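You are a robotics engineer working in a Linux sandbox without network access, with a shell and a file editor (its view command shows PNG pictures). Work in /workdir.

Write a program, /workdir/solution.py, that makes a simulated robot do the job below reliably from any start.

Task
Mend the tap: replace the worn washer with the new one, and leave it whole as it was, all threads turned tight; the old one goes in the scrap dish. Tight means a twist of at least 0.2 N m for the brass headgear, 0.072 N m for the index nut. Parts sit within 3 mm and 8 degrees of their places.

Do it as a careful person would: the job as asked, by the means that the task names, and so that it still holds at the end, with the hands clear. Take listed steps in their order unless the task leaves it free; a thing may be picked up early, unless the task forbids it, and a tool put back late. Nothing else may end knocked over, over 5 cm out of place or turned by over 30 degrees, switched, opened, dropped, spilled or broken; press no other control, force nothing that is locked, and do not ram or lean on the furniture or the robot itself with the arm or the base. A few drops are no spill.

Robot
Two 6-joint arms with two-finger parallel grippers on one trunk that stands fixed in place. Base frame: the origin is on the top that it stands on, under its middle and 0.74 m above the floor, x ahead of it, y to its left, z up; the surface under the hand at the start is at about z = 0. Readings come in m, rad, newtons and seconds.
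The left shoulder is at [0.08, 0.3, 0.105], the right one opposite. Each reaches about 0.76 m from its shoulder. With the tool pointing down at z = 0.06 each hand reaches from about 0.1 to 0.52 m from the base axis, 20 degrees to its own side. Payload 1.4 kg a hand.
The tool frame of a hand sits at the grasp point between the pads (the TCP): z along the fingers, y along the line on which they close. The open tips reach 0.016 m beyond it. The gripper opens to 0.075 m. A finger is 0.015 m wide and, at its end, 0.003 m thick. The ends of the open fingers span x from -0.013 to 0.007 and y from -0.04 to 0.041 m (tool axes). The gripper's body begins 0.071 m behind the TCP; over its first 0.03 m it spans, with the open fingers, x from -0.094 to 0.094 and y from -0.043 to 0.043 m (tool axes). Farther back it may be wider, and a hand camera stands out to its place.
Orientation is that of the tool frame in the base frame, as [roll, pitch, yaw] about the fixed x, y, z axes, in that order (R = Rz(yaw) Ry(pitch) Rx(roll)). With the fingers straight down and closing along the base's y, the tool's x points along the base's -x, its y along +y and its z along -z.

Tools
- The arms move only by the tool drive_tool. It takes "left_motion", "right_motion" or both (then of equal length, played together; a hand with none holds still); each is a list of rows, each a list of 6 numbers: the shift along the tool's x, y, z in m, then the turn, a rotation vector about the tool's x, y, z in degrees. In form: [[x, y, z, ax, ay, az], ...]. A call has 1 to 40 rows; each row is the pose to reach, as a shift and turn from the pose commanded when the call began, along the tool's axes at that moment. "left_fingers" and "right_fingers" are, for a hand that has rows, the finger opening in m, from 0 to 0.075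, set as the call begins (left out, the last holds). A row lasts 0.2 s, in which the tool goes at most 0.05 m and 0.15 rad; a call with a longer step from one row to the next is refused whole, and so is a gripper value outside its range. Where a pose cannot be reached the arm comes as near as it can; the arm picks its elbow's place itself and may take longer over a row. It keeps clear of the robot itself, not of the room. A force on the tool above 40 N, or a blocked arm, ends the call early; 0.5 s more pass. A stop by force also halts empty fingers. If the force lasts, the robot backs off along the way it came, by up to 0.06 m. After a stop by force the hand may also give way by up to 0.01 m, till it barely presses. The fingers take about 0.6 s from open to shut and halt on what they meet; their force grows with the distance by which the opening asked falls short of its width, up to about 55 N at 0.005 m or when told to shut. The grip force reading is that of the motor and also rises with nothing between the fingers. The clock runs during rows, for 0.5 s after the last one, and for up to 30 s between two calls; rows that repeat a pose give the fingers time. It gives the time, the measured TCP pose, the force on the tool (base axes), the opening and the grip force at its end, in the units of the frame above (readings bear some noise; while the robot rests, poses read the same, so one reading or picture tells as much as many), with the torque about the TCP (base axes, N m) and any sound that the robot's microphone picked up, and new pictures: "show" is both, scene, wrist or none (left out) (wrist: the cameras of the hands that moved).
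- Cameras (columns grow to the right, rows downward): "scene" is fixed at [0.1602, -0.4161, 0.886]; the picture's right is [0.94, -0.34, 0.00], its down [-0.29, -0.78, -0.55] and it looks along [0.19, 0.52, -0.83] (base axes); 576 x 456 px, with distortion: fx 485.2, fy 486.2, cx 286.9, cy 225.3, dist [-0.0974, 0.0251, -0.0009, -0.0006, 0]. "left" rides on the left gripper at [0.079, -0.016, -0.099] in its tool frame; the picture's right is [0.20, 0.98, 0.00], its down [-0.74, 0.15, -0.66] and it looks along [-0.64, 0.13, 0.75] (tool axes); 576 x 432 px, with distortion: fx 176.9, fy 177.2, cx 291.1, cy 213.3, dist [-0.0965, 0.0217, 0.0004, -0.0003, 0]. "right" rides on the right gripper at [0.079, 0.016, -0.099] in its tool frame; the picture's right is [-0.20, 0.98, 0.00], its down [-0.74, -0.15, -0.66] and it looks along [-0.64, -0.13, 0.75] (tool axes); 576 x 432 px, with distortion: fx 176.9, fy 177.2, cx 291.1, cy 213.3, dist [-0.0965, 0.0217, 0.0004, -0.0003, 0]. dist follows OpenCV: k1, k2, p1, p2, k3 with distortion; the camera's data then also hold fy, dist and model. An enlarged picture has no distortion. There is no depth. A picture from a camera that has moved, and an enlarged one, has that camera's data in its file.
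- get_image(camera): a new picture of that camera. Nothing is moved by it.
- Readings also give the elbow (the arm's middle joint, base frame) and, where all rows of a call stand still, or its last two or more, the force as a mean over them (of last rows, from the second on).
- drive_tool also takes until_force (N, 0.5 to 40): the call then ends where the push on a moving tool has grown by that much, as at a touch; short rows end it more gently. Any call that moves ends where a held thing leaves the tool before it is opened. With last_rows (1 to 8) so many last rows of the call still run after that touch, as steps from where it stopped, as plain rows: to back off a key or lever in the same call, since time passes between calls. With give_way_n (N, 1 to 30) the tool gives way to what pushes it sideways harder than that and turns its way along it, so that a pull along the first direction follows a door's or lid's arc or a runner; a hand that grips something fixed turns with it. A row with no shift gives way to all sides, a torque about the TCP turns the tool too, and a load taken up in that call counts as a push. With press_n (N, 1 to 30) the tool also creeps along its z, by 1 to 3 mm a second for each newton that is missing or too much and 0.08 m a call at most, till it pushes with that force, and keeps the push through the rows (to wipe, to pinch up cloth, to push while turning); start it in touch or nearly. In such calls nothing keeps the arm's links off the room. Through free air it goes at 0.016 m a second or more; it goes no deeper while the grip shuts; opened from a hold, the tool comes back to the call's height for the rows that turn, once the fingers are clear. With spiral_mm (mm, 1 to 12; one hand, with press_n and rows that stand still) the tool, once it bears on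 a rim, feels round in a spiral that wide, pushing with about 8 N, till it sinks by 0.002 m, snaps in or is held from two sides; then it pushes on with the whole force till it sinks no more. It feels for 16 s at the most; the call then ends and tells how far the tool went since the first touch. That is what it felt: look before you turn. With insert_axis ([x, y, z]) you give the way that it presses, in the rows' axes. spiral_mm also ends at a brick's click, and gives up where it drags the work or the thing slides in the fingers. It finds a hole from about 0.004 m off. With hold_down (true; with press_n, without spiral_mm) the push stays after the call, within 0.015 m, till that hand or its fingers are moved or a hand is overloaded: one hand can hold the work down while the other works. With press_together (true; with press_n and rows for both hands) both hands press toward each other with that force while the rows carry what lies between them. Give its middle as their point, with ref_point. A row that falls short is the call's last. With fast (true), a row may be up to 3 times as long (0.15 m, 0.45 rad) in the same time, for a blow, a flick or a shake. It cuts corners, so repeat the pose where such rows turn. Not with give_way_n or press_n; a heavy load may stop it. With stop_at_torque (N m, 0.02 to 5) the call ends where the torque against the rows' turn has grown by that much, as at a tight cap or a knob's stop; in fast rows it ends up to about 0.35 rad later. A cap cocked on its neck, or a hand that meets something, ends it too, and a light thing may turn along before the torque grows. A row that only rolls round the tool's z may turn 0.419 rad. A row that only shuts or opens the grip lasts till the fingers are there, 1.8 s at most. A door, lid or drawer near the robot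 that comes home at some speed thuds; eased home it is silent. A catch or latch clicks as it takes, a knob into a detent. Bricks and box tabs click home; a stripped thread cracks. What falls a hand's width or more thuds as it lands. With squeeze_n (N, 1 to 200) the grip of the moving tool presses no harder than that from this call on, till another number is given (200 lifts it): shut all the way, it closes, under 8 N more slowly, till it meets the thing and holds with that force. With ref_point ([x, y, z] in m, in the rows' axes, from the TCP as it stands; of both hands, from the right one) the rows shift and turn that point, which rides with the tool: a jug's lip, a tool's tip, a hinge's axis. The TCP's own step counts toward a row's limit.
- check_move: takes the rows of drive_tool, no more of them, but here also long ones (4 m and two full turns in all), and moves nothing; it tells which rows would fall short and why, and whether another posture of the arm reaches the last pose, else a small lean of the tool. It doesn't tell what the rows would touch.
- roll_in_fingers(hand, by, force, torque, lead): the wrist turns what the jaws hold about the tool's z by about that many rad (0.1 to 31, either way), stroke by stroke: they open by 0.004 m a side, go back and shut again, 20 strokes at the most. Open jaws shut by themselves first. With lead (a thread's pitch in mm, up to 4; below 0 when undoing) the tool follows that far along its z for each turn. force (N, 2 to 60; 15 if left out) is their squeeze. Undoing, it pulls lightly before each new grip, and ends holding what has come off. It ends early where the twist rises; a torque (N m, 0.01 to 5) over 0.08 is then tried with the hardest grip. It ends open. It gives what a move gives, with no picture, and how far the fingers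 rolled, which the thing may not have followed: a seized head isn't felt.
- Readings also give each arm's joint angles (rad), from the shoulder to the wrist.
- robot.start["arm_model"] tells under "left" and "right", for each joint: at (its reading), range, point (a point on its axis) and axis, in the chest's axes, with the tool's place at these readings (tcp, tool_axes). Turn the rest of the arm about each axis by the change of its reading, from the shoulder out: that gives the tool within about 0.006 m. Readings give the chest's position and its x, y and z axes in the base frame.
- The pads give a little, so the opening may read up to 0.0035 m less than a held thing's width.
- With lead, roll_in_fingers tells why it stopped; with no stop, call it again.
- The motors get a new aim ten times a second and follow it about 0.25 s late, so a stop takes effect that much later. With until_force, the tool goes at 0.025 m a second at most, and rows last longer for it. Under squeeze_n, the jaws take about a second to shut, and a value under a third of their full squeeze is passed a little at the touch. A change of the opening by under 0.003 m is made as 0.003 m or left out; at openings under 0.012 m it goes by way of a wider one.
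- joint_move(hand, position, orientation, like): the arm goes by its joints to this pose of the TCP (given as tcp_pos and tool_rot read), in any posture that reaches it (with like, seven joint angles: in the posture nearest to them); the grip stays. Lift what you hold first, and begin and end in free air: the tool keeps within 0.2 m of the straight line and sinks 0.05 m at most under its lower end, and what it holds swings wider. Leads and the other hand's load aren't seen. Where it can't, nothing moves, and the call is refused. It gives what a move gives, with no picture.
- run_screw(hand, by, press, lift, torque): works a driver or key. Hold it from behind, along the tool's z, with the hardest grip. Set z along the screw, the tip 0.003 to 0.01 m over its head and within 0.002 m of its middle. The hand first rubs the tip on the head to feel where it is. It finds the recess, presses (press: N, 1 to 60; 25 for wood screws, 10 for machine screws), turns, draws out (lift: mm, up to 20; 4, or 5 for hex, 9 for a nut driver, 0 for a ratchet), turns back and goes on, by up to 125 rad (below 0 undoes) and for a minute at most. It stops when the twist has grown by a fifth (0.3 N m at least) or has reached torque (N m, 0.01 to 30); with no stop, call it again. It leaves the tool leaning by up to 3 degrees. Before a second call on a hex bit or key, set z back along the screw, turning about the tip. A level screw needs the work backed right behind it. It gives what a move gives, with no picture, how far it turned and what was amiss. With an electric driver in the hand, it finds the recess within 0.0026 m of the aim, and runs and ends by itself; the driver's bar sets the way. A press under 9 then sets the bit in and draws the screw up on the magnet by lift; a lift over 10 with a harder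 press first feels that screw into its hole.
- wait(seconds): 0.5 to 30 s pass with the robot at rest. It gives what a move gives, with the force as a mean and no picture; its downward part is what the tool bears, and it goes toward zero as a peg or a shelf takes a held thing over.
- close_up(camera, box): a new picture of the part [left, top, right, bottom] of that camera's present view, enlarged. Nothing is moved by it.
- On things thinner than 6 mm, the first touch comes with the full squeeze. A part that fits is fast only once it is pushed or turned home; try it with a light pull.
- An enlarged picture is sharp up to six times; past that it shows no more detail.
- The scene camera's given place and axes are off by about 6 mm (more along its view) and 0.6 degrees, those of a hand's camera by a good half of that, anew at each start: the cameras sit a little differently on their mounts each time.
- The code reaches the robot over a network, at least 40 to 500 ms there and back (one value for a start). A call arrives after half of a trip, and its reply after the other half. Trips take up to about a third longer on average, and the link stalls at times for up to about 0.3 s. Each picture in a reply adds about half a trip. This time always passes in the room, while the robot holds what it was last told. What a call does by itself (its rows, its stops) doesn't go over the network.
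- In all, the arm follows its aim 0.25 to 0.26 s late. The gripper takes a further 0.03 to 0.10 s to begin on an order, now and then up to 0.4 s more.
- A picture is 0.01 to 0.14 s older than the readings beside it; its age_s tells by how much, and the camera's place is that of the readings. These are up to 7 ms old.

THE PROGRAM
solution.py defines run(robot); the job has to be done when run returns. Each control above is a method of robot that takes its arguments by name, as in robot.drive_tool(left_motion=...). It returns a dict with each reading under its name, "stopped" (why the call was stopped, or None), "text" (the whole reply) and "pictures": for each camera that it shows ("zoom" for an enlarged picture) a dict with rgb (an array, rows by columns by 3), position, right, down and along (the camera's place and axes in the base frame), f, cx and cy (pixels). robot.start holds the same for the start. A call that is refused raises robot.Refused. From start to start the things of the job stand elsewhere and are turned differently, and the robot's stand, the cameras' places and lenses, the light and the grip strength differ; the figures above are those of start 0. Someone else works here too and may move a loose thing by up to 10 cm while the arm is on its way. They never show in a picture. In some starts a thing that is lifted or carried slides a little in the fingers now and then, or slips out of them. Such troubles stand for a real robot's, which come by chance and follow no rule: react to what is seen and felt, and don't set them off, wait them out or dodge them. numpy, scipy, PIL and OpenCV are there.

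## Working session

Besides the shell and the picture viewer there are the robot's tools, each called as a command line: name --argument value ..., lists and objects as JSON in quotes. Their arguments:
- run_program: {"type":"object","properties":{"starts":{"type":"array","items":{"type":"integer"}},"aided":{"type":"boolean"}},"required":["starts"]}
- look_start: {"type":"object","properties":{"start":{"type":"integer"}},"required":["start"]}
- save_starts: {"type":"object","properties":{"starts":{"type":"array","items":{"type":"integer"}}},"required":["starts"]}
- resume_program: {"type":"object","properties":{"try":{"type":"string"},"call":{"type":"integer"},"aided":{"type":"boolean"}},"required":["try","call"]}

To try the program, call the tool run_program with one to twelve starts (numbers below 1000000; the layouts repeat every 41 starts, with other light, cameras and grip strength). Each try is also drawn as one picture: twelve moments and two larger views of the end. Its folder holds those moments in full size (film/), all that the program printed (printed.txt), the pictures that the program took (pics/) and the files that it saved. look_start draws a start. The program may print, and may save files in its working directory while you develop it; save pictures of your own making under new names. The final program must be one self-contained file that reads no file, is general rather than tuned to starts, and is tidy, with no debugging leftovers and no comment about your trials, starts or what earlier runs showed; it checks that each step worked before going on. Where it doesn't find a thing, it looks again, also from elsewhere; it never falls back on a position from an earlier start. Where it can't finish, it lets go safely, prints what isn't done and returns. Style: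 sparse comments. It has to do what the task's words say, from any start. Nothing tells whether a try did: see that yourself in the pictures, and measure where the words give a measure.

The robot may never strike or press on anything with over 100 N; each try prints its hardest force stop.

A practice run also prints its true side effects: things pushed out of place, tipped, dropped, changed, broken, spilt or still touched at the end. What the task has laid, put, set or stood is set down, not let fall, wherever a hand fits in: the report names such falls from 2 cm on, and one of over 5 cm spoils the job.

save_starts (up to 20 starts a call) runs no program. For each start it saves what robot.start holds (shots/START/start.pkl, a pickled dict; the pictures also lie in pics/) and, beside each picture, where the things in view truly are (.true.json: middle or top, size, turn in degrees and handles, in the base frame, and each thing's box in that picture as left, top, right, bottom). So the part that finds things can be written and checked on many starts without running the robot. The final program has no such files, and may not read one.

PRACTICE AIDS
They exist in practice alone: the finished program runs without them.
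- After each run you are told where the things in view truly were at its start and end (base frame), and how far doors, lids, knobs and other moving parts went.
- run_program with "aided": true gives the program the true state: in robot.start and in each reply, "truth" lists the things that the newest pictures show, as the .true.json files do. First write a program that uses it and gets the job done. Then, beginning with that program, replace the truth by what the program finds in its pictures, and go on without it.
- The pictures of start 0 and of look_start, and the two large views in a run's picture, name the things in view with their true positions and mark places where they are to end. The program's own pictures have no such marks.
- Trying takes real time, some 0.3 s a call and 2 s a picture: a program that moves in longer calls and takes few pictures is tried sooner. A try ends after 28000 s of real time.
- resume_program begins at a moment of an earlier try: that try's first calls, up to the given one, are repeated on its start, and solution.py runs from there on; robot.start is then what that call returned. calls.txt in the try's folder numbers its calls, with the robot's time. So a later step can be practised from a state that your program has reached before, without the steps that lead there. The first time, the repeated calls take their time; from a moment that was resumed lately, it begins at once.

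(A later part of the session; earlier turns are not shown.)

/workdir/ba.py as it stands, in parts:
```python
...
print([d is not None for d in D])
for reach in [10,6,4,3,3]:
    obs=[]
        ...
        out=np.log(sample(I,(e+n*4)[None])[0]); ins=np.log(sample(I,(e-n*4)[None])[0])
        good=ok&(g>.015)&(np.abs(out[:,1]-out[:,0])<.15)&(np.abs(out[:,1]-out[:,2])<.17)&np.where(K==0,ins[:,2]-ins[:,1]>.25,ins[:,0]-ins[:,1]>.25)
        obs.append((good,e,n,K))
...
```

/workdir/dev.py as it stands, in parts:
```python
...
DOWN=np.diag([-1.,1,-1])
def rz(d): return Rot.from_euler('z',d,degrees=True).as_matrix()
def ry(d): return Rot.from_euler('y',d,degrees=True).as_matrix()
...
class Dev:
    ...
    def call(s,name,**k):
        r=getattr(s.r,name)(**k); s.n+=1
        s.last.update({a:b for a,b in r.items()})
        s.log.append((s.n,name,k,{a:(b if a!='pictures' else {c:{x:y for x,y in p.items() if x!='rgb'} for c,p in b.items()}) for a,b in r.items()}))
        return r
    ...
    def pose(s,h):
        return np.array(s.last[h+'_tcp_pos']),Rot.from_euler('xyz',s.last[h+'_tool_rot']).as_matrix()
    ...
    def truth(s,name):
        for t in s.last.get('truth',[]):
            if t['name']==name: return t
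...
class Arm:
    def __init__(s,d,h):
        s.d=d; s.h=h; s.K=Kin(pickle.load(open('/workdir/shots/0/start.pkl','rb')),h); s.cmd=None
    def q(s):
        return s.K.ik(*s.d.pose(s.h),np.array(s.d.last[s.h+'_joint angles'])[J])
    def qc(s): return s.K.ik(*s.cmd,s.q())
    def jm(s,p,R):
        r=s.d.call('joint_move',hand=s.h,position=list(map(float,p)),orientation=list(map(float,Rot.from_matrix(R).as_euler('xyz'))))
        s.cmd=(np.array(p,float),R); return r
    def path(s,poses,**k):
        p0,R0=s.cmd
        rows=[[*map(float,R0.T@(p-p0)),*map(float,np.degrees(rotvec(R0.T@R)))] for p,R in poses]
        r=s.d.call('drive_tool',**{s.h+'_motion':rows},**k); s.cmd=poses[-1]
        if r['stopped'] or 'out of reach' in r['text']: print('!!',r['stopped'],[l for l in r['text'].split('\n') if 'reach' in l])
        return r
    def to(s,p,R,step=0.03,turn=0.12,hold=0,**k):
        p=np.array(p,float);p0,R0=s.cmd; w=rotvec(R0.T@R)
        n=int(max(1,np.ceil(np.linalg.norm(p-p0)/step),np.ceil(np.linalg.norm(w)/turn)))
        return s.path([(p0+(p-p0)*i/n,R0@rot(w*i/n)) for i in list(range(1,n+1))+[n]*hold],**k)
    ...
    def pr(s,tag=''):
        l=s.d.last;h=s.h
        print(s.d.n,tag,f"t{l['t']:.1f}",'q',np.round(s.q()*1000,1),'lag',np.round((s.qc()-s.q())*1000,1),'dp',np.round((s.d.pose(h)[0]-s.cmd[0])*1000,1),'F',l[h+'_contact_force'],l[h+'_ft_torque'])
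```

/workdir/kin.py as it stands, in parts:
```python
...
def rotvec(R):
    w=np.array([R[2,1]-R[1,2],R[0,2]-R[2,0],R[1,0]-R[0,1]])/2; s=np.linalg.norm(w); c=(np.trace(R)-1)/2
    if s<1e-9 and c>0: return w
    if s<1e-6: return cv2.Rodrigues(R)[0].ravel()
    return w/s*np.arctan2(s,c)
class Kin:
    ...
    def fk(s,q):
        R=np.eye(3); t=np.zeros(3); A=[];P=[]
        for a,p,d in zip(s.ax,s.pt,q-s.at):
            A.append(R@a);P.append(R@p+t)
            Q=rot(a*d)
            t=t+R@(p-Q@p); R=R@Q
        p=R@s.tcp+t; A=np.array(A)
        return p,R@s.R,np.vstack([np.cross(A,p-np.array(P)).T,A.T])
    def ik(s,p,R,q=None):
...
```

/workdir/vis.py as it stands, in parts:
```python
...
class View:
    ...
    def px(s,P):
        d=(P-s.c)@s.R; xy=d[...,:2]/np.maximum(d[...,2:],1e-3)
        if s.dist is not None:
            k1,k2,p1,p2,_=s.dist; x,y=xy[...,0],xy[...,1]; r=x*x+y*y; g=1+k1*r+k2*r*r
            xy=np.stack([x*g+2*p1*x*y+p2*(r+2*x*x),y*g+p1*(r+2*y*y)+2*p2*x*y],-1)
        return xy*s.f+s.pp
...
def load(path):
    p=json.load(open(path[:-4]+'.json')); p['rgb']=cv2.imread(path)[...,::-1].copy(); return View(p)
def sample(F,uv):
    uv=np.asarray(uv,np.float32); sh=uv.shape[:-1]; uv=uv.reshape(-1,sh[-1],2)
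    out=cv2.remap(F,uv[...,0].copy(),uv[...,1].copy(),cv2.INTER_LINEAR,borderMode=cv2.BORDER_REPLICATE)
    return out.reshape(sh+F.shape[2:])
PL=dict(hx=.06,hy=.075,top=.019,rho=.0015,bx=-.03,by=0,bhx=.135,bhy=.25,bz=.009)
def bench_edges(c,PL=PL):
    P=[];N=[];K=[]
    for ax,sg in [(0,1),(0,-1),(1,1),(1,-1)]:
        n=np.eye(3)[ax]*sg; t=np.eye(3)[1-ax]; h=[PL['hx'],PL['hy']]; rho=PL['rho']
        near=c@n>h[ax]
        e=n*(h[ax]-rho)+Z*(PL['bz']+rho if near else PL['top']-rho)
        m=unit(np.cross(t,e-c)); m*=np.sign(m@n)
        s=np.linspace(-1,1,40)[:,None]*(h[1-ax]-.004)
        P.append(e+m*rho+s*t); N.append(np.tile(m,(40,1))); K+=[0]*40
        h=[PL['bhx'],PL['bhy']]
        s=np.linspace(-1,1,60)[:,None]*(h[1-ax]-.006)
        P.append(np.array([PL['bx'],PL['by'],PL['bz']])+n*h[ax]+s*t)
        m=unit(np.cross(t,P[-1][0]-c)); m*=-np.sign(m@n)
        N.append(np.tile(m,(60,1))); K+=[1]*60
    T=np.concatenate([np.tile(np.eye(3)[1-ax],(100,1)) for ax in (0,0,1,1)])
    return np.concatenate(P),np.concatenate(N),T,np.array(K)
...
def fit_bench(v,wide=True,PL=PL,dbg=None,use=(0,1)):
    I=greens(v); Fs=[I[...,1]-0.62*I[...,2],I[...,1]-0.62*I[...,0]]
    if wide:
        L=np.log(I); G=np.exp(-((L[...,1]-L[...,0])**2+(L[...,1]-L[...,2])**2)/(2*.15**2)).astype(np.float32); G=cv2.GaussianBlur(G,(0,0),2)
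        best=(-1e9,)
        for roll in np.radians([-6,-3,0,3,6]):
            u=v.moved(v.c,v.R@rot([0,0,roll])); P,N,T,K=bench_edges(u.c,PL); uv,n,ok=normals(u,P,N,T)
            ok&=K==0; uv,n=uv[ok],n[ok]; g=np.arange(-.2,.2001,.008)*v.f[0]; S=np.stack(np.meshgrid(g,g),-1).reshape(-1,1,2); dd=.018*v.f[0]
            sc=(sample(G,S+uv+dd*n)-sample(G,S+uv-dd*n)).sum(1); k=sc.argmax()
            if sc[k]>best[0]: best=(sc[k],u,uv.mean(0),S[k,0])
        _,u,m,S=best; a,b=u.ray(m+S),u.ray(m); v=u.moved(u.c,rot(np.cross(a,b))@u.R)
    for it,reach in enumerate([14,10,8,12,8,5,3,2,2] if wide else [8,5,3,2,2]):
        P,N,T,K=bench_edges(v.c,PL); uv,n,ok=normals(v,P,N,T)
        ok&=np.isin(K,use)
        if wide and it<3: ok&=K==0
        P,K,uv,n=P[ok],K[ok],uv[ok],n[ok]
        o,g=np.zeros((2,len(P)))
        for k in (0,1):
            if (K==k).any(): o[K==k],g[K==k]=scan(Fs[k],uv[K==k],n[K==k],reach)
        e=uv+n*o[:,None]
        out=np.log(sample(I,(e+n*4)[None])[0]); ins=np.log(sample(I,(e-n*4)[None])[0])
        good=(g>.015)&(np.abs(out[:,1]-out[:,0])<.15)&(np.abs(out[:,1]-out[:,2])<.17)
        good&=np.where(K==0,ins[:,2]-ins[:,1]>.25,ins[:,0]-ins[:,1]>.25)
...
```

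View /tmp/a.png

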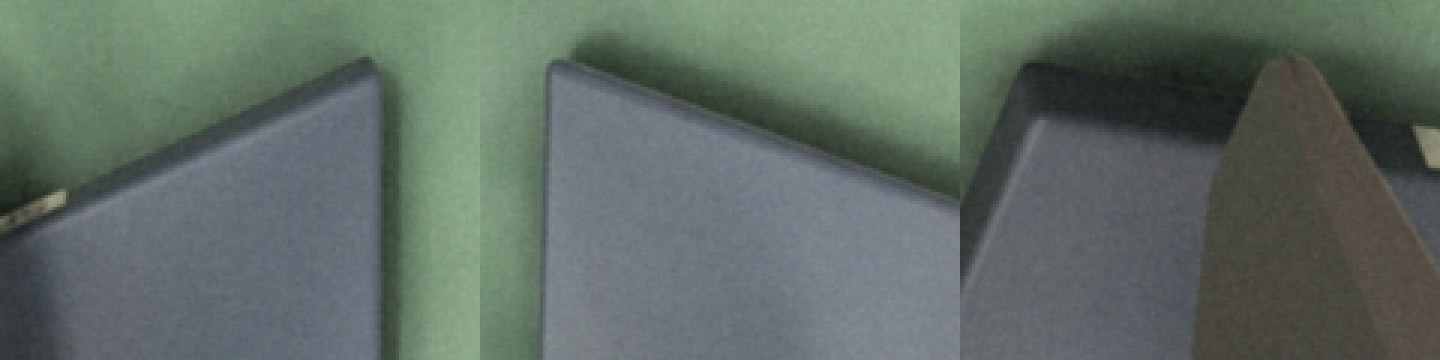

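```bash
cd /workdir; python3 - <<'E'
s=open('vis.py').read()
s=s.replace("top=.019","top=.021").replace("K+=[0]*40","K+=[2 if c@n>h[ax]+.012 else 0]*40")
s=s.replace("ok&=K==0; uv,n","ok&=K!=1; uv,n")
s=s.replace("""        ok&=np.isin(K,use)
        if wide and it<3: ok&=K==0""","""        if wide and it<3: ok&=K!=1; K=K*0
        else: ok&=np.isin(K,use)""")
open('vis.py','w').write(s)
s=open('ba.py').read()
s=s.replace(",'rho']","]").replace("good=ok&","good=ok&(K<2)&").replace("[10,6,4,3,3]","[8,4,3]")
open('ba.py','w').write(s)
E
python3 ba.py
cat > /tmp/t.py <<'E'
import sys,glob,time; sys.path.insert(0,'/workdir')
from dev import *; from vis import *
T=np.array([.375,.1,0])
log=pickle.load(open('runs/006_start0/log.pkl','rb'))
Ls=[l for l in log if l[1]=='drive_tool' and 'left_fingers' in l[2]]
ims=[]
for f,l in zip(['052','057'],Ls):
    v=load(f'runs/006_start0/pics/{f}_zoom.png'); p=np.array(l[3]['left_tcp_pos']); R=Rot.from_euler('xyz',l[3]['left_tool_rot']).as_matrix()
    x,z=np.meshgrid(np.arange(-.045,.025,.0001),np.arange(-.035,.035,.0001))
    P=p+x[...,None]*R[:,0]+z[...,None]*R[:,2]-R[:,1]*l[3]['left_finger_gap']/2
    im=sample(v.rgb,v.px(P)); im[::50]=im[::50]//2+100; im[:,::50]=im[:,::50]//2+100; ims.append(im)
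cv2.imwrite('/tmp/a.png',np.hstack(ims)[...,::-1])
E
python3 /tmp/t.py
```

```text
[False, False, False, False, False, False, False, True, False, True, False, True, False, False, False, True, False, True, False, False, False, False, False, False]
{'hx': np.float64(60.92), 'hy': np.float64(76.24), 'top': np.float64(22.09), 'bx': np.float64(-30.79), 'by': np.float64(-0.27), 'bhx': np.float64(134.78)} [0.9672 0.6246 0.0328] 0.2934161973605588
{'hx': np.float64(60.78), 'hy': np.float64(76.03), 'top': np.float64(22.53), 'bx': np.float64(-30.55), 'by': np.float64(-0.38), 'bhx': np.float64(134.69)} [1.4258 2.6749 0.8871] 0.26955308165693753
{'hx': np.float64(60.81), 'hy': np.float64(76.06), 'top': np.float64(22.53), 'bx': np.float64(-30.5), 'by': np.float64(-0.41), 'bhx': np.float64(134.71)} [0.2871 0.6601 1.7434] 0.26528888336646494
004_left.png [-10.1   0.4   4.9] [ 0.05 -0.34  1.96] [[0.09, None, -0.65, -0.23], [-0.27, None, -0.12, 0.02]]
005_zoom.png [-10.1   0.5   4.9] [ 0.05 -0.33  1.96] [[-0.18, None, -0.21, None], [0.11, None, None, -0.13]]
008_left.png [-9.4  0.   5.6] [ 0.3  -0.45  1.89] [[0.47, None, -0.97, 0.01], [-0.6, -0.05, -0.02, -0.1]]
009_zoom.png [-9.2 -0.2  5.4] [ 0.25 -0.54  1.89] [[-0.33, None, 0.43, None], [0.24, None, None, 0.19]]
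011_left.png [-8.8 -5.5  5.4] [ 0.55 -0.6   1.57] [[0.12, None, 0.25, -0.23], [-0.18, None, -0.31, 0.0]]
012_zoom.png [-9.  -4.9  5.5] [ 0.59 -0.62  1.32] [[0.05, None, -0.13, 0.51], [0.17, None, 0.48, None]]
015_left.png [-1.7 -7.2  6.5] [ 0.58 -0.13  1.48] [[-0.16, 0.03, 0.45, -0.35], [0.05, -0.08, -0.35, None]]
016_zoom.png [-1.9 -7.   6.8] [ 0.63 -0.15  1.23] [[0.22, 0.28, 0.05, 0.53], [0.03, 0.14, 0.5, None]]
018_left.png [ 2.9 -7.2  6.9] [0.76 0.15 1.49] [[-0.28, 0.18, 0.36, -0.33], [0.11, -0.19, -0.07, None]]
019_zoom.png [ 2.4 -7.1  6.8] [0.76 0.13 1.28] [[0.05, 0.08, 0.09, 0.92], [0.08, 0.29, None, None]]
021_left.png [-2.  -6.6  7.5] [ 0.56 -0.29  1.43] [[0.05, -0.23, 0.21, -0.17], [0.04, -0.47, 0.11, None]]
022_zoom.png [-1.7 -6.9  7.6] [ 0.52 -0.27  1.72] [[0.02, 0.17, 0.34, 0.4], [0.08, 0.21, 0.12, None]]
025_left.png [-9.2 -0.1  5.9] [ 0.32 -0.56  1.81] [[-0.08, None, -0.59, -0.16], [-0.2, -0.05, -0.03, -0.13]]
026_zoom.png [-9.5 -0.7  5.9] [ 0.28 -0.55  2.04] [[0.06, None, 0.7, -0.09], [0.06, None, None, 0.15]]
028_left.png [-5.9  8.2  6.8] [-0.01 -0.15  1.9 ] [[-0.02, -0.38, None, 0.2], [-0.32, 0.1, None, -0.01]]
029_zoom.png [-6.   8.2  6.8] [-0.02 -0.14  2.  ] [[-0.12, 0.37, None, 0.07], [0.16, -0.07, None, 0.68]]
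032_left.png [-4.5 10.8  7.8] [-0.07 -0.5   1.72] [[-0.23, -0.49, None, 0.1], [-0.26, -0.37, None, -0.12]]
033_zoom.png [-5.  11.1  7.5] [-0.04 -0.44  2.02] [[0.98, -1.08, None, 0.11], [0.05, 0.13, None, 0.42]]
035_left.png [-5.7  7.7  6.7] [-0.29  0.01  1.6 ] [[0.35, -0.55, None, -0.05], [-0.61, 0.07, None, 0.0]]
036_zoom.png [-4.9  7.6  6.9] [-0.28 -0.06  1.38] [[-0.58, 1.7, None, 0.1], [0.43, -0.02, None, None]]
039_left.png [-12.4  -1.3   5.6] [ 0.39 -0.88  1.45] [[0.51, None, -0.68, -0.47], [-0.47, -0.2, 0.03, 0.11]]
040_zoom.png [-12.3  -0.7   5.5] [ 0.45 -0.91  1.17] [[0.02, None, -0.04, None], [0.34, None, None, 0.02]]
042_left.png [-10.9   0.9   2.4] [-0.22 -0.25  1.37] [[-0.78, None, 0.26, -0.41], [0.46, None, -1.68, 0.33]]
043_zoom.png [-11.2   1.4   2.9] [-0.13 -0.13  1.38] [[0.25, None, -1.17, None], [-0.3, None, None, -0.48]]
```

View /tmp/a.png

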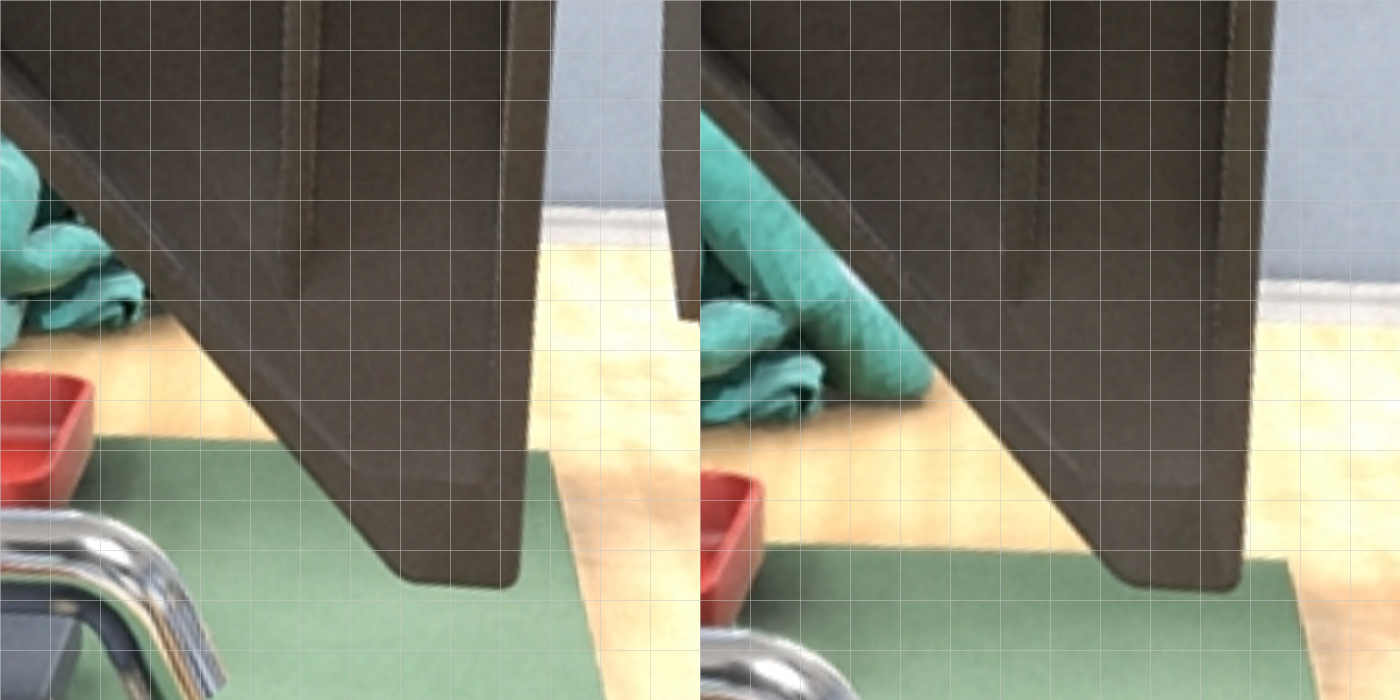

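```bash
cd /workdir; python3 - <<'E'
s=open('dev.py').read()
s=s.replace("""        return s.K.ik(*s.d.pose(s.h),np.array(s.d.last[s.h+'_joint angles'])[J])""",
"""        q=np.array(s.d.last[s.h+'_joint angles'])[J]; p,R=s.d.pose(s.h); p0,R0,Jm=s.K.fk(q)
        W=np.array([1/.0001]*3+[1/.0005]*3); e=np.r_[p-p0,rotvec(R@R0.T)]
        return q+np.linalg.lstsq(np.vstack([Jm*W[:,None],np.eye(6)/.0004]),np.r_[e*W,np.zeros(6)],rcond=None)[0]""")
s=s.replace("'q',np.round(s.q()*1000,1),","")
s+="""    def qpath(s,qs,**k): return s.path([s.K.fk(q)[:2] for q in qs],**k)
"""
open('dev.py','w').write(s)
E
cat > solution.py <<'E'
import sys,os
sys.path.insert(0,'/workdir')
from dev import *
def run(robot):
    d=Dev(robot); L=Arm(d,'left')
    T=np.array(d.truth('index nut')['centre']); T[2]=0
    az=np.degrees(np.arctan2(T[1]-.3,T[0]-.06)); R=rz(az)@ry(-15)@DOWN
    L.jm([0.40,0.29,0.19],ry(-20)@DOWN)
    L.to([0.36,0.29,0.14],ry(-15)@DOWN); q0=L.qc()
    s=np.array([1,1,1,-1,1,1.]); B=np.array([6,22,13,22,15,17])*1e-3
    for sg in (1,-1):
        L.qpath([q0-sg*s*(B+.015)]*3); L.qpath([q0]); L.pr('step')
        for i in range(3): d.call('wait',seconds=.5); L.pr('w')
        d.call('wait',seconds=5); L.pr('w5')
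    for n in (1,4,12):
      for sg in (1,-1):
        for i in range(3):
            a=q0-sg*s*(2*B+.015); L.qpath([a]*4); b=q0-sg*s*.015
            L.qpath([b+(q0-b)*(k+1)/n for k in range(n)]+[q0]*3); L.pr(f'ramp{n} {sg}')
    for per,a0,a1 in [(1,2.5,1.),(1,2.,.8),(2,1.6,.7),(1,3.5,1.)]:
      for sg in (1,-1,1,-1):
        L.qpath([q0-sg*s*(2*B+.015)]*3+[q0]*3)
        L.qpath([q0+s*B*a*(-1)**(k//per) for k,a in enumerate(np.linspace(a0,a1,24))]+[q0]*2); L.pr(f'dith{per} {a0} {sg}')
E
```

```text
(no output)
```

run_program --starts '[3]' --aided true

```text
start 3: the program crashed; ended at 195 s after 76 calls; force stops 0; side effects: none; picture: runs/007_start3/film.png
truly, at the start (base frame, m): new washer middle [0.365, 0.022, 0.029], turned -56.0 degrees; brass headgear middle [0.375, 0.15, 0.1], turned -90.0 degrees; chrome shroud middle [0.375, 0.15, 0.086], turned -90.0 degrees; cross handle middle [0.375, 0.15, 0.121], turned -90.0 degrees; marker ring middle [0.375, 0.15, 0.129], turned -90.0 degrees; index nut middle [0.375, 0.15, 0.139], turned -90.0 degrees; tap scrap top [0.375, 0.325, 0.013], turned -90.0 degrees; red shorts middle [0.412, -0.245, 0.033], its own corners (two of the hem, then the upper outer ends) [[0.363, -0.234, 0.001], [0.369, -0.352, 0.001], [0.478, -0.364, 0.004], [0.504, -0.216, 0.003]], the middle of its top edge [0.433, -0.321, 0.001], 18% lying open; scrap dish middle [0.375, 0.325, 0.02], turned -90.0 degrees; spare tap body middle [0.358, 0.15, 0.039], turned -90.0 degrees; tap mending board middle [0.345, 0.15, 0.005], turned -90.0 degrees; tap leaflet middle [0.671, 0.204, 0.133], turned -84.0 degrees; teal t-shirt middle [0.419, 0.575, 0.035], its own corners (two of the hem, then the upper outer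 ends) [[0.338, 0.58, 0.002], [0.414, 0.598, 0.001], [0.435, 0.477, 0.001], [0.358, 0.648, 0.003]], the middle of its top edge [0.511, 0.522, 0.002], 17% lying open; tea towel middle [0.722, -0.211, 0.191], its own corners [[0.856, -0.2, 0.088], [0.611, -0.2, 0.066], [0.593, -0.222, 0.082], [0.833, -0.216, 0.065]], 10% lying open
truly, at the end (base frame, m): new washer middle [0.365, 0.022, 0.029], turned -56.0 degrees; brass headgear middle [0.375, 0.15, 0.1], turned -90.0 degrees; chrome shroud middle [0.375, 0.15, 0.086], turned -90.0 degrees; cross handle middle [0.375, 0.15, 0.121], turned -90.0 degrees; marker ring middle [0.375, 0.15, 0.129], turned -90.0 degrees; index nut middle [0.375, 0.15, 0.139], turned -90.0 degrees; tap scrap top [0.375, 0.325, 0.013], turned -90.0 degrees; red shorts middle [0.412, -0.245, 0.033], its own corners (two of the hem, then the upper outer ends) [[0.363, -0.234, 0.001], [0.369, -0.352, 0.001], [0.478, -0.364, 0.004], [0.504, -0.216, 0.003]], the middle of its top edge [0.433, -0.321, 0.001], 18% lying open; scrap dish middle [0.375, 0.325, 0.02], turned -90.0 degrees; spare tap body middle [0.358, 0.15, 0.039], turned -90.0 degrees; tap mending board middle [0.345, 0.15, 0.005], turned -90.0 degrees; teal t-shirt middle [0.419, 0.575, 0.035], its own corners (two of the hem, then the upper outer ends) [[0.338, 0.58, 0.002], [0.414, 0.598, 0.001], [0.435, 0.477, 0.001], [0.358, 0.648, 0.003]], the middle of its top edge [0.511, 0.522, 0.002], 17% lying open; tap leaflet middle [0.671, 0.204, 0.133], turned -84.0 degrees; tea towel middle [0.722, -0.211, 0.191], its own corners [[0.856, -0.2, 0.088], [0.611, -0.2, 0.066], [0.593, -0.222, 0.082], [0.833, -0.216, 0.065]], 10% lying open
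0.7 -2.3] F [0.4, 0.0, -0.4] [0.02, 0.01, 0.02]
54 dith1 2.5 -1 t114.3 lag [ -0.   -2.  -10.1   1.4  -5.1  -2. ] dp [-1.8  0.6 -3.2] F [-1.5, -0.6, -1.8] [-0.01, 0.0, 0.0]
56 dith1 2.5 1 t122.2 lag [ 1.8 -4.6 -3.3  1.1  3.7  3. ] dp [-0.4 -0.2 -2.1] F [0.1, -0.3, -0.5] [0.03, 0.0, 0.02]
58 dith1 2.5 -1 t130.1 lag [ -5.7  -1.5 -15.3   8.   -7.2  -2. ] dp [-1.6 -0.5 -4.3] F [-1.0, -0.1, -0.8] [0.01, 0.01, 0.01]
60 dith1 2.0 1 t138.0 lag [ 2.1 -6.4 -0.6  0.6  7.1  0.1] dp [ 0.3 -0.7 -1.8] F [0.7, 0.5, 0.0] [-0.02, 0.01, -0.03]
62 dith1 2.0 -1 t145.9 lag [ -4.2  -7.2 -11.5   5.2  -8.3  -2.4] dp [-1.1 -0.1 -5. ] F [0.2, -0.4, -1.0] [-0.01, -0.02, 0.01]
64 dith1 2.0 1 t153.8 lag [ 2.3 -5.1 -4.5  3.2  7.   0.2] dp [-0.1 -0.6 -2.6] F [-0.2, 0.0, -0.2] [0.0, -0.01, -0.01]
66 dith1 2.0 -1 t161.6 lag [ -3.9 -10.6 -10.2   5.   -8.2  -0.2] dp [-0.8  0.2 -5.5] F [0.0, 1.2, -1.4] [0.03, 0.0, 0.0]
68 dith2 1.6 1 t169.5 lag [ 2.3 -5.5 -8.7  0.5  1.8  2.2] dp [-1.6  0.4 -4. ] F [0.4, 1.3, -0.4] [-0.03, 0.03, 0.0]
70 dith2 1.6 -1 t177.4 lag [-1.1 -2.5 -5.1  4.6 -1.3 -0.2] dp [ 0.  -0.2 -2. ] F [1.3, -0.1, 0.0] [0.02, 0.0, 0.03]
72 dith2 1.6 1 t185.3 lag [ 2.  -4.5 -5.  -0.4  0.1 -0. ] dp [-1.1  0.4 -2.6] F [-0.1, 0.9, 0.0] [-0.01, -0.01, -0.04]
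74 dith2 1.6 -1 t193.2 lag [-0.9 -4.6 -8.8  4.6 -3.   1.4] dp [-0.9  0.2 -3.5] F [0.5, -0.8, -0.4] [0.04, 0.01, 0.04]
Traceback (most recent call last):
  File "solution.py", line 23, in run
    L.qpath([q0+s*B*a*(-1)**(k//per) for k,a in enumerate(np.linspace(a0,a1,24))]+[q0]*2); L.pr(f'dith{per} {a0} {sg}')
    ~~~~~~~^^^^^^^^^^^^^^^^^^^^^^^^^^^^^^^^^^^^^^^^^^^^^^^^^^^^^^^^^^^^^^^^^^^^^^^^^^^^^^
  File "/workdir/dev.py", line 75, in qpath
    def qpath(s,qs,**k): return s.path([s.K.fk(q)[:2] for q in qs],**k)
                                ~~~~~~^^^^^^^^^^^^^^^^^^^^^^^^^^^^^^^^^
  File "/workdir/dev.py", line 64, in path
    r=s.d.call('drive_tool',**{s.h+'_motion':rows},**k); s.cmd=poses[-1]
  File "/workdir/dev.py", line 12, in call
    r=getattr(s.r,name)(**k); s.n+=1
Refused: row 2 steps farther than a row can; nothing moved
```

```bash
cd /workdir; cut -d'F' -f1 $(ls -d runs/* | tail -1)/printed.txt | head -32
```

```text
4 step t4.7 lag [ 10.5  18.9  14.6 -19.3  16.3  16.8] dp [-2.1  1.1  8.8] 
5 w t6.0 lag [ 10.4  19.4  12.6 -17.8  16.4  16.7] dp [-2.3  1.   8.5] 
6 w t7.2 lag [  9.8  18.9  12.3 -18.1  16.2  16.9] dp [-2.4  1.   8.3] 
7 w t8.4 lag [  9.8  18.5  12.1 -17.8  16.2  16.9] dp [-2.3  1.   8. ] 
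8 w5 t14.2 lag [  9.3  18.7   9.7 -17.5  15.7  16.6] dp [-2.7  0.7  7.5] 
10 step t16.6 lag [ -5.6 -18.2  -8.8  13.1  -8.5 -14. ] dp [ 1.7 -0.9 -7.3] 
11 w t17.9 lag [ -4.8 -17.9  -8.6  13.5  -8.2 -13.7] dp [ 1.8 -0.9 -7.2] 
12 w t19.1 lag [ -4.5 -17.6  -8.4  13.4  -8.1 -12.4] dp [ 1.8 -0.8 -7. ] 
13 w t20.3 lag [ -4.6 -17.6  -8.2  13.4  -8.1 -11.7] dp [ 1.9 -0.7 -6.9] 
14 w5 t26.1 lag [ -4.9 -17.1  -6.   12.   -7.8 -11.2] dp [ 2. -1. -6.] 
16 ramp1 1 t29.1 lag [  7.3  10.8  22.3 -22.5  18.    8.7] dp [-0.9 -0.6  8.8] 
18 ramp1 1 t32.2 lag [  3.2  19.1  12.9 -17.4  15.5   6.8] dp [-2.1 -1.3  8.5] 
20 ramp1 1 t35.3 lag [  3.7  13.9  12.8 -17.3  16.3  10.3] dp [-1.8 -1.1  7. ] 
22 ramp1 -1 t38.4 lag [-14.7 -23.3 -20.4  19.  -17.3 -18. ] dp [  0.6  -2.3 -11.6] 
24 ramp1 -1 t41.5 lag [-15.7 -30.  -13.6  13.  -19.6 -17.7] dp [  0.8  -2.4 -11.8] 
26 ramp1 -1 t44.6 lag [-15.3 -22.6 -16.6  15.6 -20.6 -18.9] dp [  0.7  -2.1 -10.4] 
28 ramp4 1 t48.2 lag [  3.1  21.4  10.8 -17.7  15.9  13.7] dp [-2.8 -1.1  8.6] 
30 ramp4 1 t52.0 lag [  7.5  16.2  11.1 -19.5  17.9  12.2] dp [-2.8 -0.2  7.2] 
32 ramp4 1 t55.6 lag [  7.2  23.    5.9 -10.7  18.2  12.1] dp [-2.1 -0.4  7.9] 
34 ramp4 -1 t59.3 lag [ -9.6 -24.6 -18.3  17.5 -20.7 -18. ] dp [  0.7  -0.2 -11.5] 
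36 ramp4 -1 t63.0 lag [ -9.8 -28.  -18.8  15.1 -18.9 -16.1] dp [  0.   -0.5 -12.7] 
38 ramp4 -1 t66.6 lag [-11.3 -25.6 -21.9  18.  -19.3 -14.4] dp [  0.   -1.  -12.8] 
40 ramp12 1 t71.9 lag [  4.1  19.2   9.5 -14.4  16.   11.3] dp [-2.2 -1.   7.8] 
42 ramp12 1 t77.2 lag [  8.   18.1   9.5 -17.   17.8  15.6] dp [-2.5  0.1  7.1] 
44 ramp12 1 t82.5 lag [  7.2  16.5   9.3 -17.7  18.   11.6] dp [-2.8 -0.5  6.7] 
46 ramp12 -1 t87.8 lag [-10.8 -24.9 -22.3  20.8 -20.4 -16.1] dp [  0.6  -0.6 -12.7] 
48 ramp12 -1 t93.2 lag [-10.9 -25.1 -22.3  22.2 -20.6 -17.7] dp [  1.   -0.6 -12.6] 
50 ramp12 -1 t98.5 lag [ -7.9 -20.8 -22.   20.8 -15.4 -11.2] dp [  0.6  -0.4 -11.4] 
52 dith1 2.5 1 t106.4 lag [ 0.4 -3.9 -4.5  3.4  3.8 -1.8] dp [-0.1 -0.7 -2.3] 
54 dith1 2.5 -1 t114.3 lag [ -0.   -2.  -10.1   1.4  -5.1  -2. ] dp [-1.8  0.6 -3.2] 
56 dith1 2.5 1 t122.2 lag [ 1.8 -4.6 -3.3  1.1  3.7  3. ] dp [-0.4 -0.2 -2.1] 
58 dith1 2.5 -1 t130.1 lag [ -5.7  -1.5 -15.3   8.   -7.2  -2. ] dp [-1.6 -0.5 -4.3] 
```

```bash
cd /workdir; cat > /tmp/t.py <<'E'
import sys,re; sys.path.insert(0,'/workdir')
from dev import *
K=Kin(pickle.load(open('shots/0/start.pkl','rb')),'left')
for run in ['005_start0','006_start0']:
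  A=[];B=[]
  for l in open(f'runs/{run}/printed.txt'):
    m=re.findall(r'\[([^\]]*)\]',l)
    if ' lag ' not in l or len(m)!=5: continue
    n=int(l.split()[0])
    if n==1 or (run[2]=='6' and n>40): continue
    q,lag,dp,F,T=[np.array(x.replace(',',' ').split(),float) for x in m]
    Jm=K.fk(q/1000)[2]; A.append(lag/1000); B.append(-Jm.T@np.r_[F,T])
  A=np.array(A);B=np.array(B)
  for j in range(6):
    c=np.polyfit(A[:,j],B[:,j],1); print(run,j,c,np.std(B[:,j]-np.polyval(c,A[:,j])))
K6=np.array([80,80,80,10,10,10.])
p,R,Jm=K.fk(K.ik(np.array([.375,.15,.14]),rz(-25)@ry(-15)@DOWN))
print(Jm); print(Jm@np.diag(1/K6)@Jm.T*1000)
E
python3 /tmp/t.py
```

```text
005_start0 0 [17.8847  0.026 ] 0.1922210840475335
005_start0 1 [-1.2035 -0.2457] 0.3199425671906281
005_start0 2 [30.7184 -0.0405] 0.6412325485243028
005_start0 3 [ 2.3016 -0.0873] 0.5882922598580119
005_start0 4 [ 0.0155 -0.0097] 0.09339562592853301
005_start0 5 [3.4773 0.0143] 0.036016427317091516
006_start0 0 [ 2.2517 -0.0309] 0.20087222184263445
006_start0 1 [-27.1192  -0.2315] 0.19932276492341008
006_start0 2 [72.3571 -0.216 ] 0.40652879338731013
006_start0 3 [-24.169  -0.06 ] 0.88314118137946
006_start0 4 [-4.7583  0.0231] 0.11277728513416375
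006_start0 5 [-2.7468 -0.0001] 0.07617172776085393
[[-0.1502  0.0317 -0.2008 -0.2198  0.0716 -0.0186]
 [-0.315  -0.0151  0.0958  0.1048  0.1501 -0.0399]
 [-0.     -0.329  -0.271  -0.0197 -0.     -0.    ]
 [ 0.      0.4304  0.4304  0.4304  0.8719 -0.2346]
 [ 0.      0.9026  0.9026  0.9026 -0.4158  0.1094]
 [-1.      0.     -0.      0.      0.2588  0.9659]]
[[  6.1751  -0.8091   0.9829  -3.691  -24.9242   1.9312]
 [ -0.8091   4.868   -0.4689  18.9668   3.692    3.9716]
 [  0.9829  -0.4689   2.3095  -4.0767  -8.5473  -0.001 ]
 [ -3.691   18.9668  -4.0767 104.6769   9.7488  -0.0937]
 [-24.9242   3.692   -8.5473   9.7488 120.3244  -0.1935]
 [  1.9312   3.9716  -0.001   -0.0937  -0.1935 112.4987]]
```

```bash
cd /workdir; cat > /tmp/t.py <<'E'
import sys,re; sys.path.insert(0,'/workdir')
from dev import *
K=Kin(pickle.load(open('shots/0/start.pkl','rb')),'left')
A=[];B=[]
for l in open(f'runs/005_start0/printed.txt'):
    m=re.findall(r'\[([^\]]*)\]',l)
    if ' lag ' not in l or len(m)!=5 or int(l.split()[0])<3: continue
    q,lag,dp,F,T=[np.array(x.replace(',',' ').split(),float) for x in m]
    Jm=K.fk(q/1000)[2]; A.append(np.r_[lag/1000,1]); B.append(np.r_[F,T])
A=np.array(A);B=np.array(B)
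M=np.linalg.lstsq(A,B,rcond=None)[0].T; print(M); print((B-A@M.T).std(0)); print(-Jm.T@M); print(Jm)
E
python3 /tmp/t.py
```

```text
[[  70.4836 -109.3307   88.6745    5.4483  -15.1484    9.5112   -0.5595]
 [   5.2797   63.3645  -62.8086    0.2532   17.033     8.2619    0.3302]
 [  44.3275  -43.8543   94.9121  -17.7586  -26.6427    1.0575   -0.3643]
 [   1.5875    0.0483    0.0687   -1.6732   -1.7456    0.7001   -0.0103]
 [  -0.5071    0.0236   -0.1744   -2.1494    1.1049   -0.243    -0.0009]
 [   0.4946   -0.4018   -0.2169   -0.0039   -1.3764   -2.5753   -0.0037]]
[1.1615 0.7737 1.0511 0.021  0.0221 0.0235]
[[ 16.4184  -2.3621  -2.2549   1.1778   0.9749   1.9727  -0.0119]
 [  9.7818  -3.2108  23.2384  -4.0638  -7.3384  -0.1497  -0.0595]
 [ 20.4246 -31.353   42.7602  -1.494  -10.6696   0.6745  -0.1929]
 [ 14.998  -32.2057  29.987    3.0939  -6.325    0.7464  -0.1645]
 [ -8.6678   0.9185   0.9329  -0.2869   1.3416  -1.8233   0.0122]
 [  1.9631   0.0755   0.079    0.0869   0.8678   3.2     -0.0005]]
[[-0.2021  0.0835 -0.1288 -0.2038  0.0892 -0.0242]
 [-0.3178 -0.0528  0.0814  0.1288  0.1404 -0.0367]
 [-0.     -0.3566 -0.2751 -0.0391 -0.001   0.0002]
 [ 0.      0.5344  0.5344  0.5344  0.7963 -0.2779]
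 [ 0.      0.8452  0.8452  0.8452 -0.5035  0.1878]
 [-1.      0.     -0.     -0.      0.3352  0.9421]]
```

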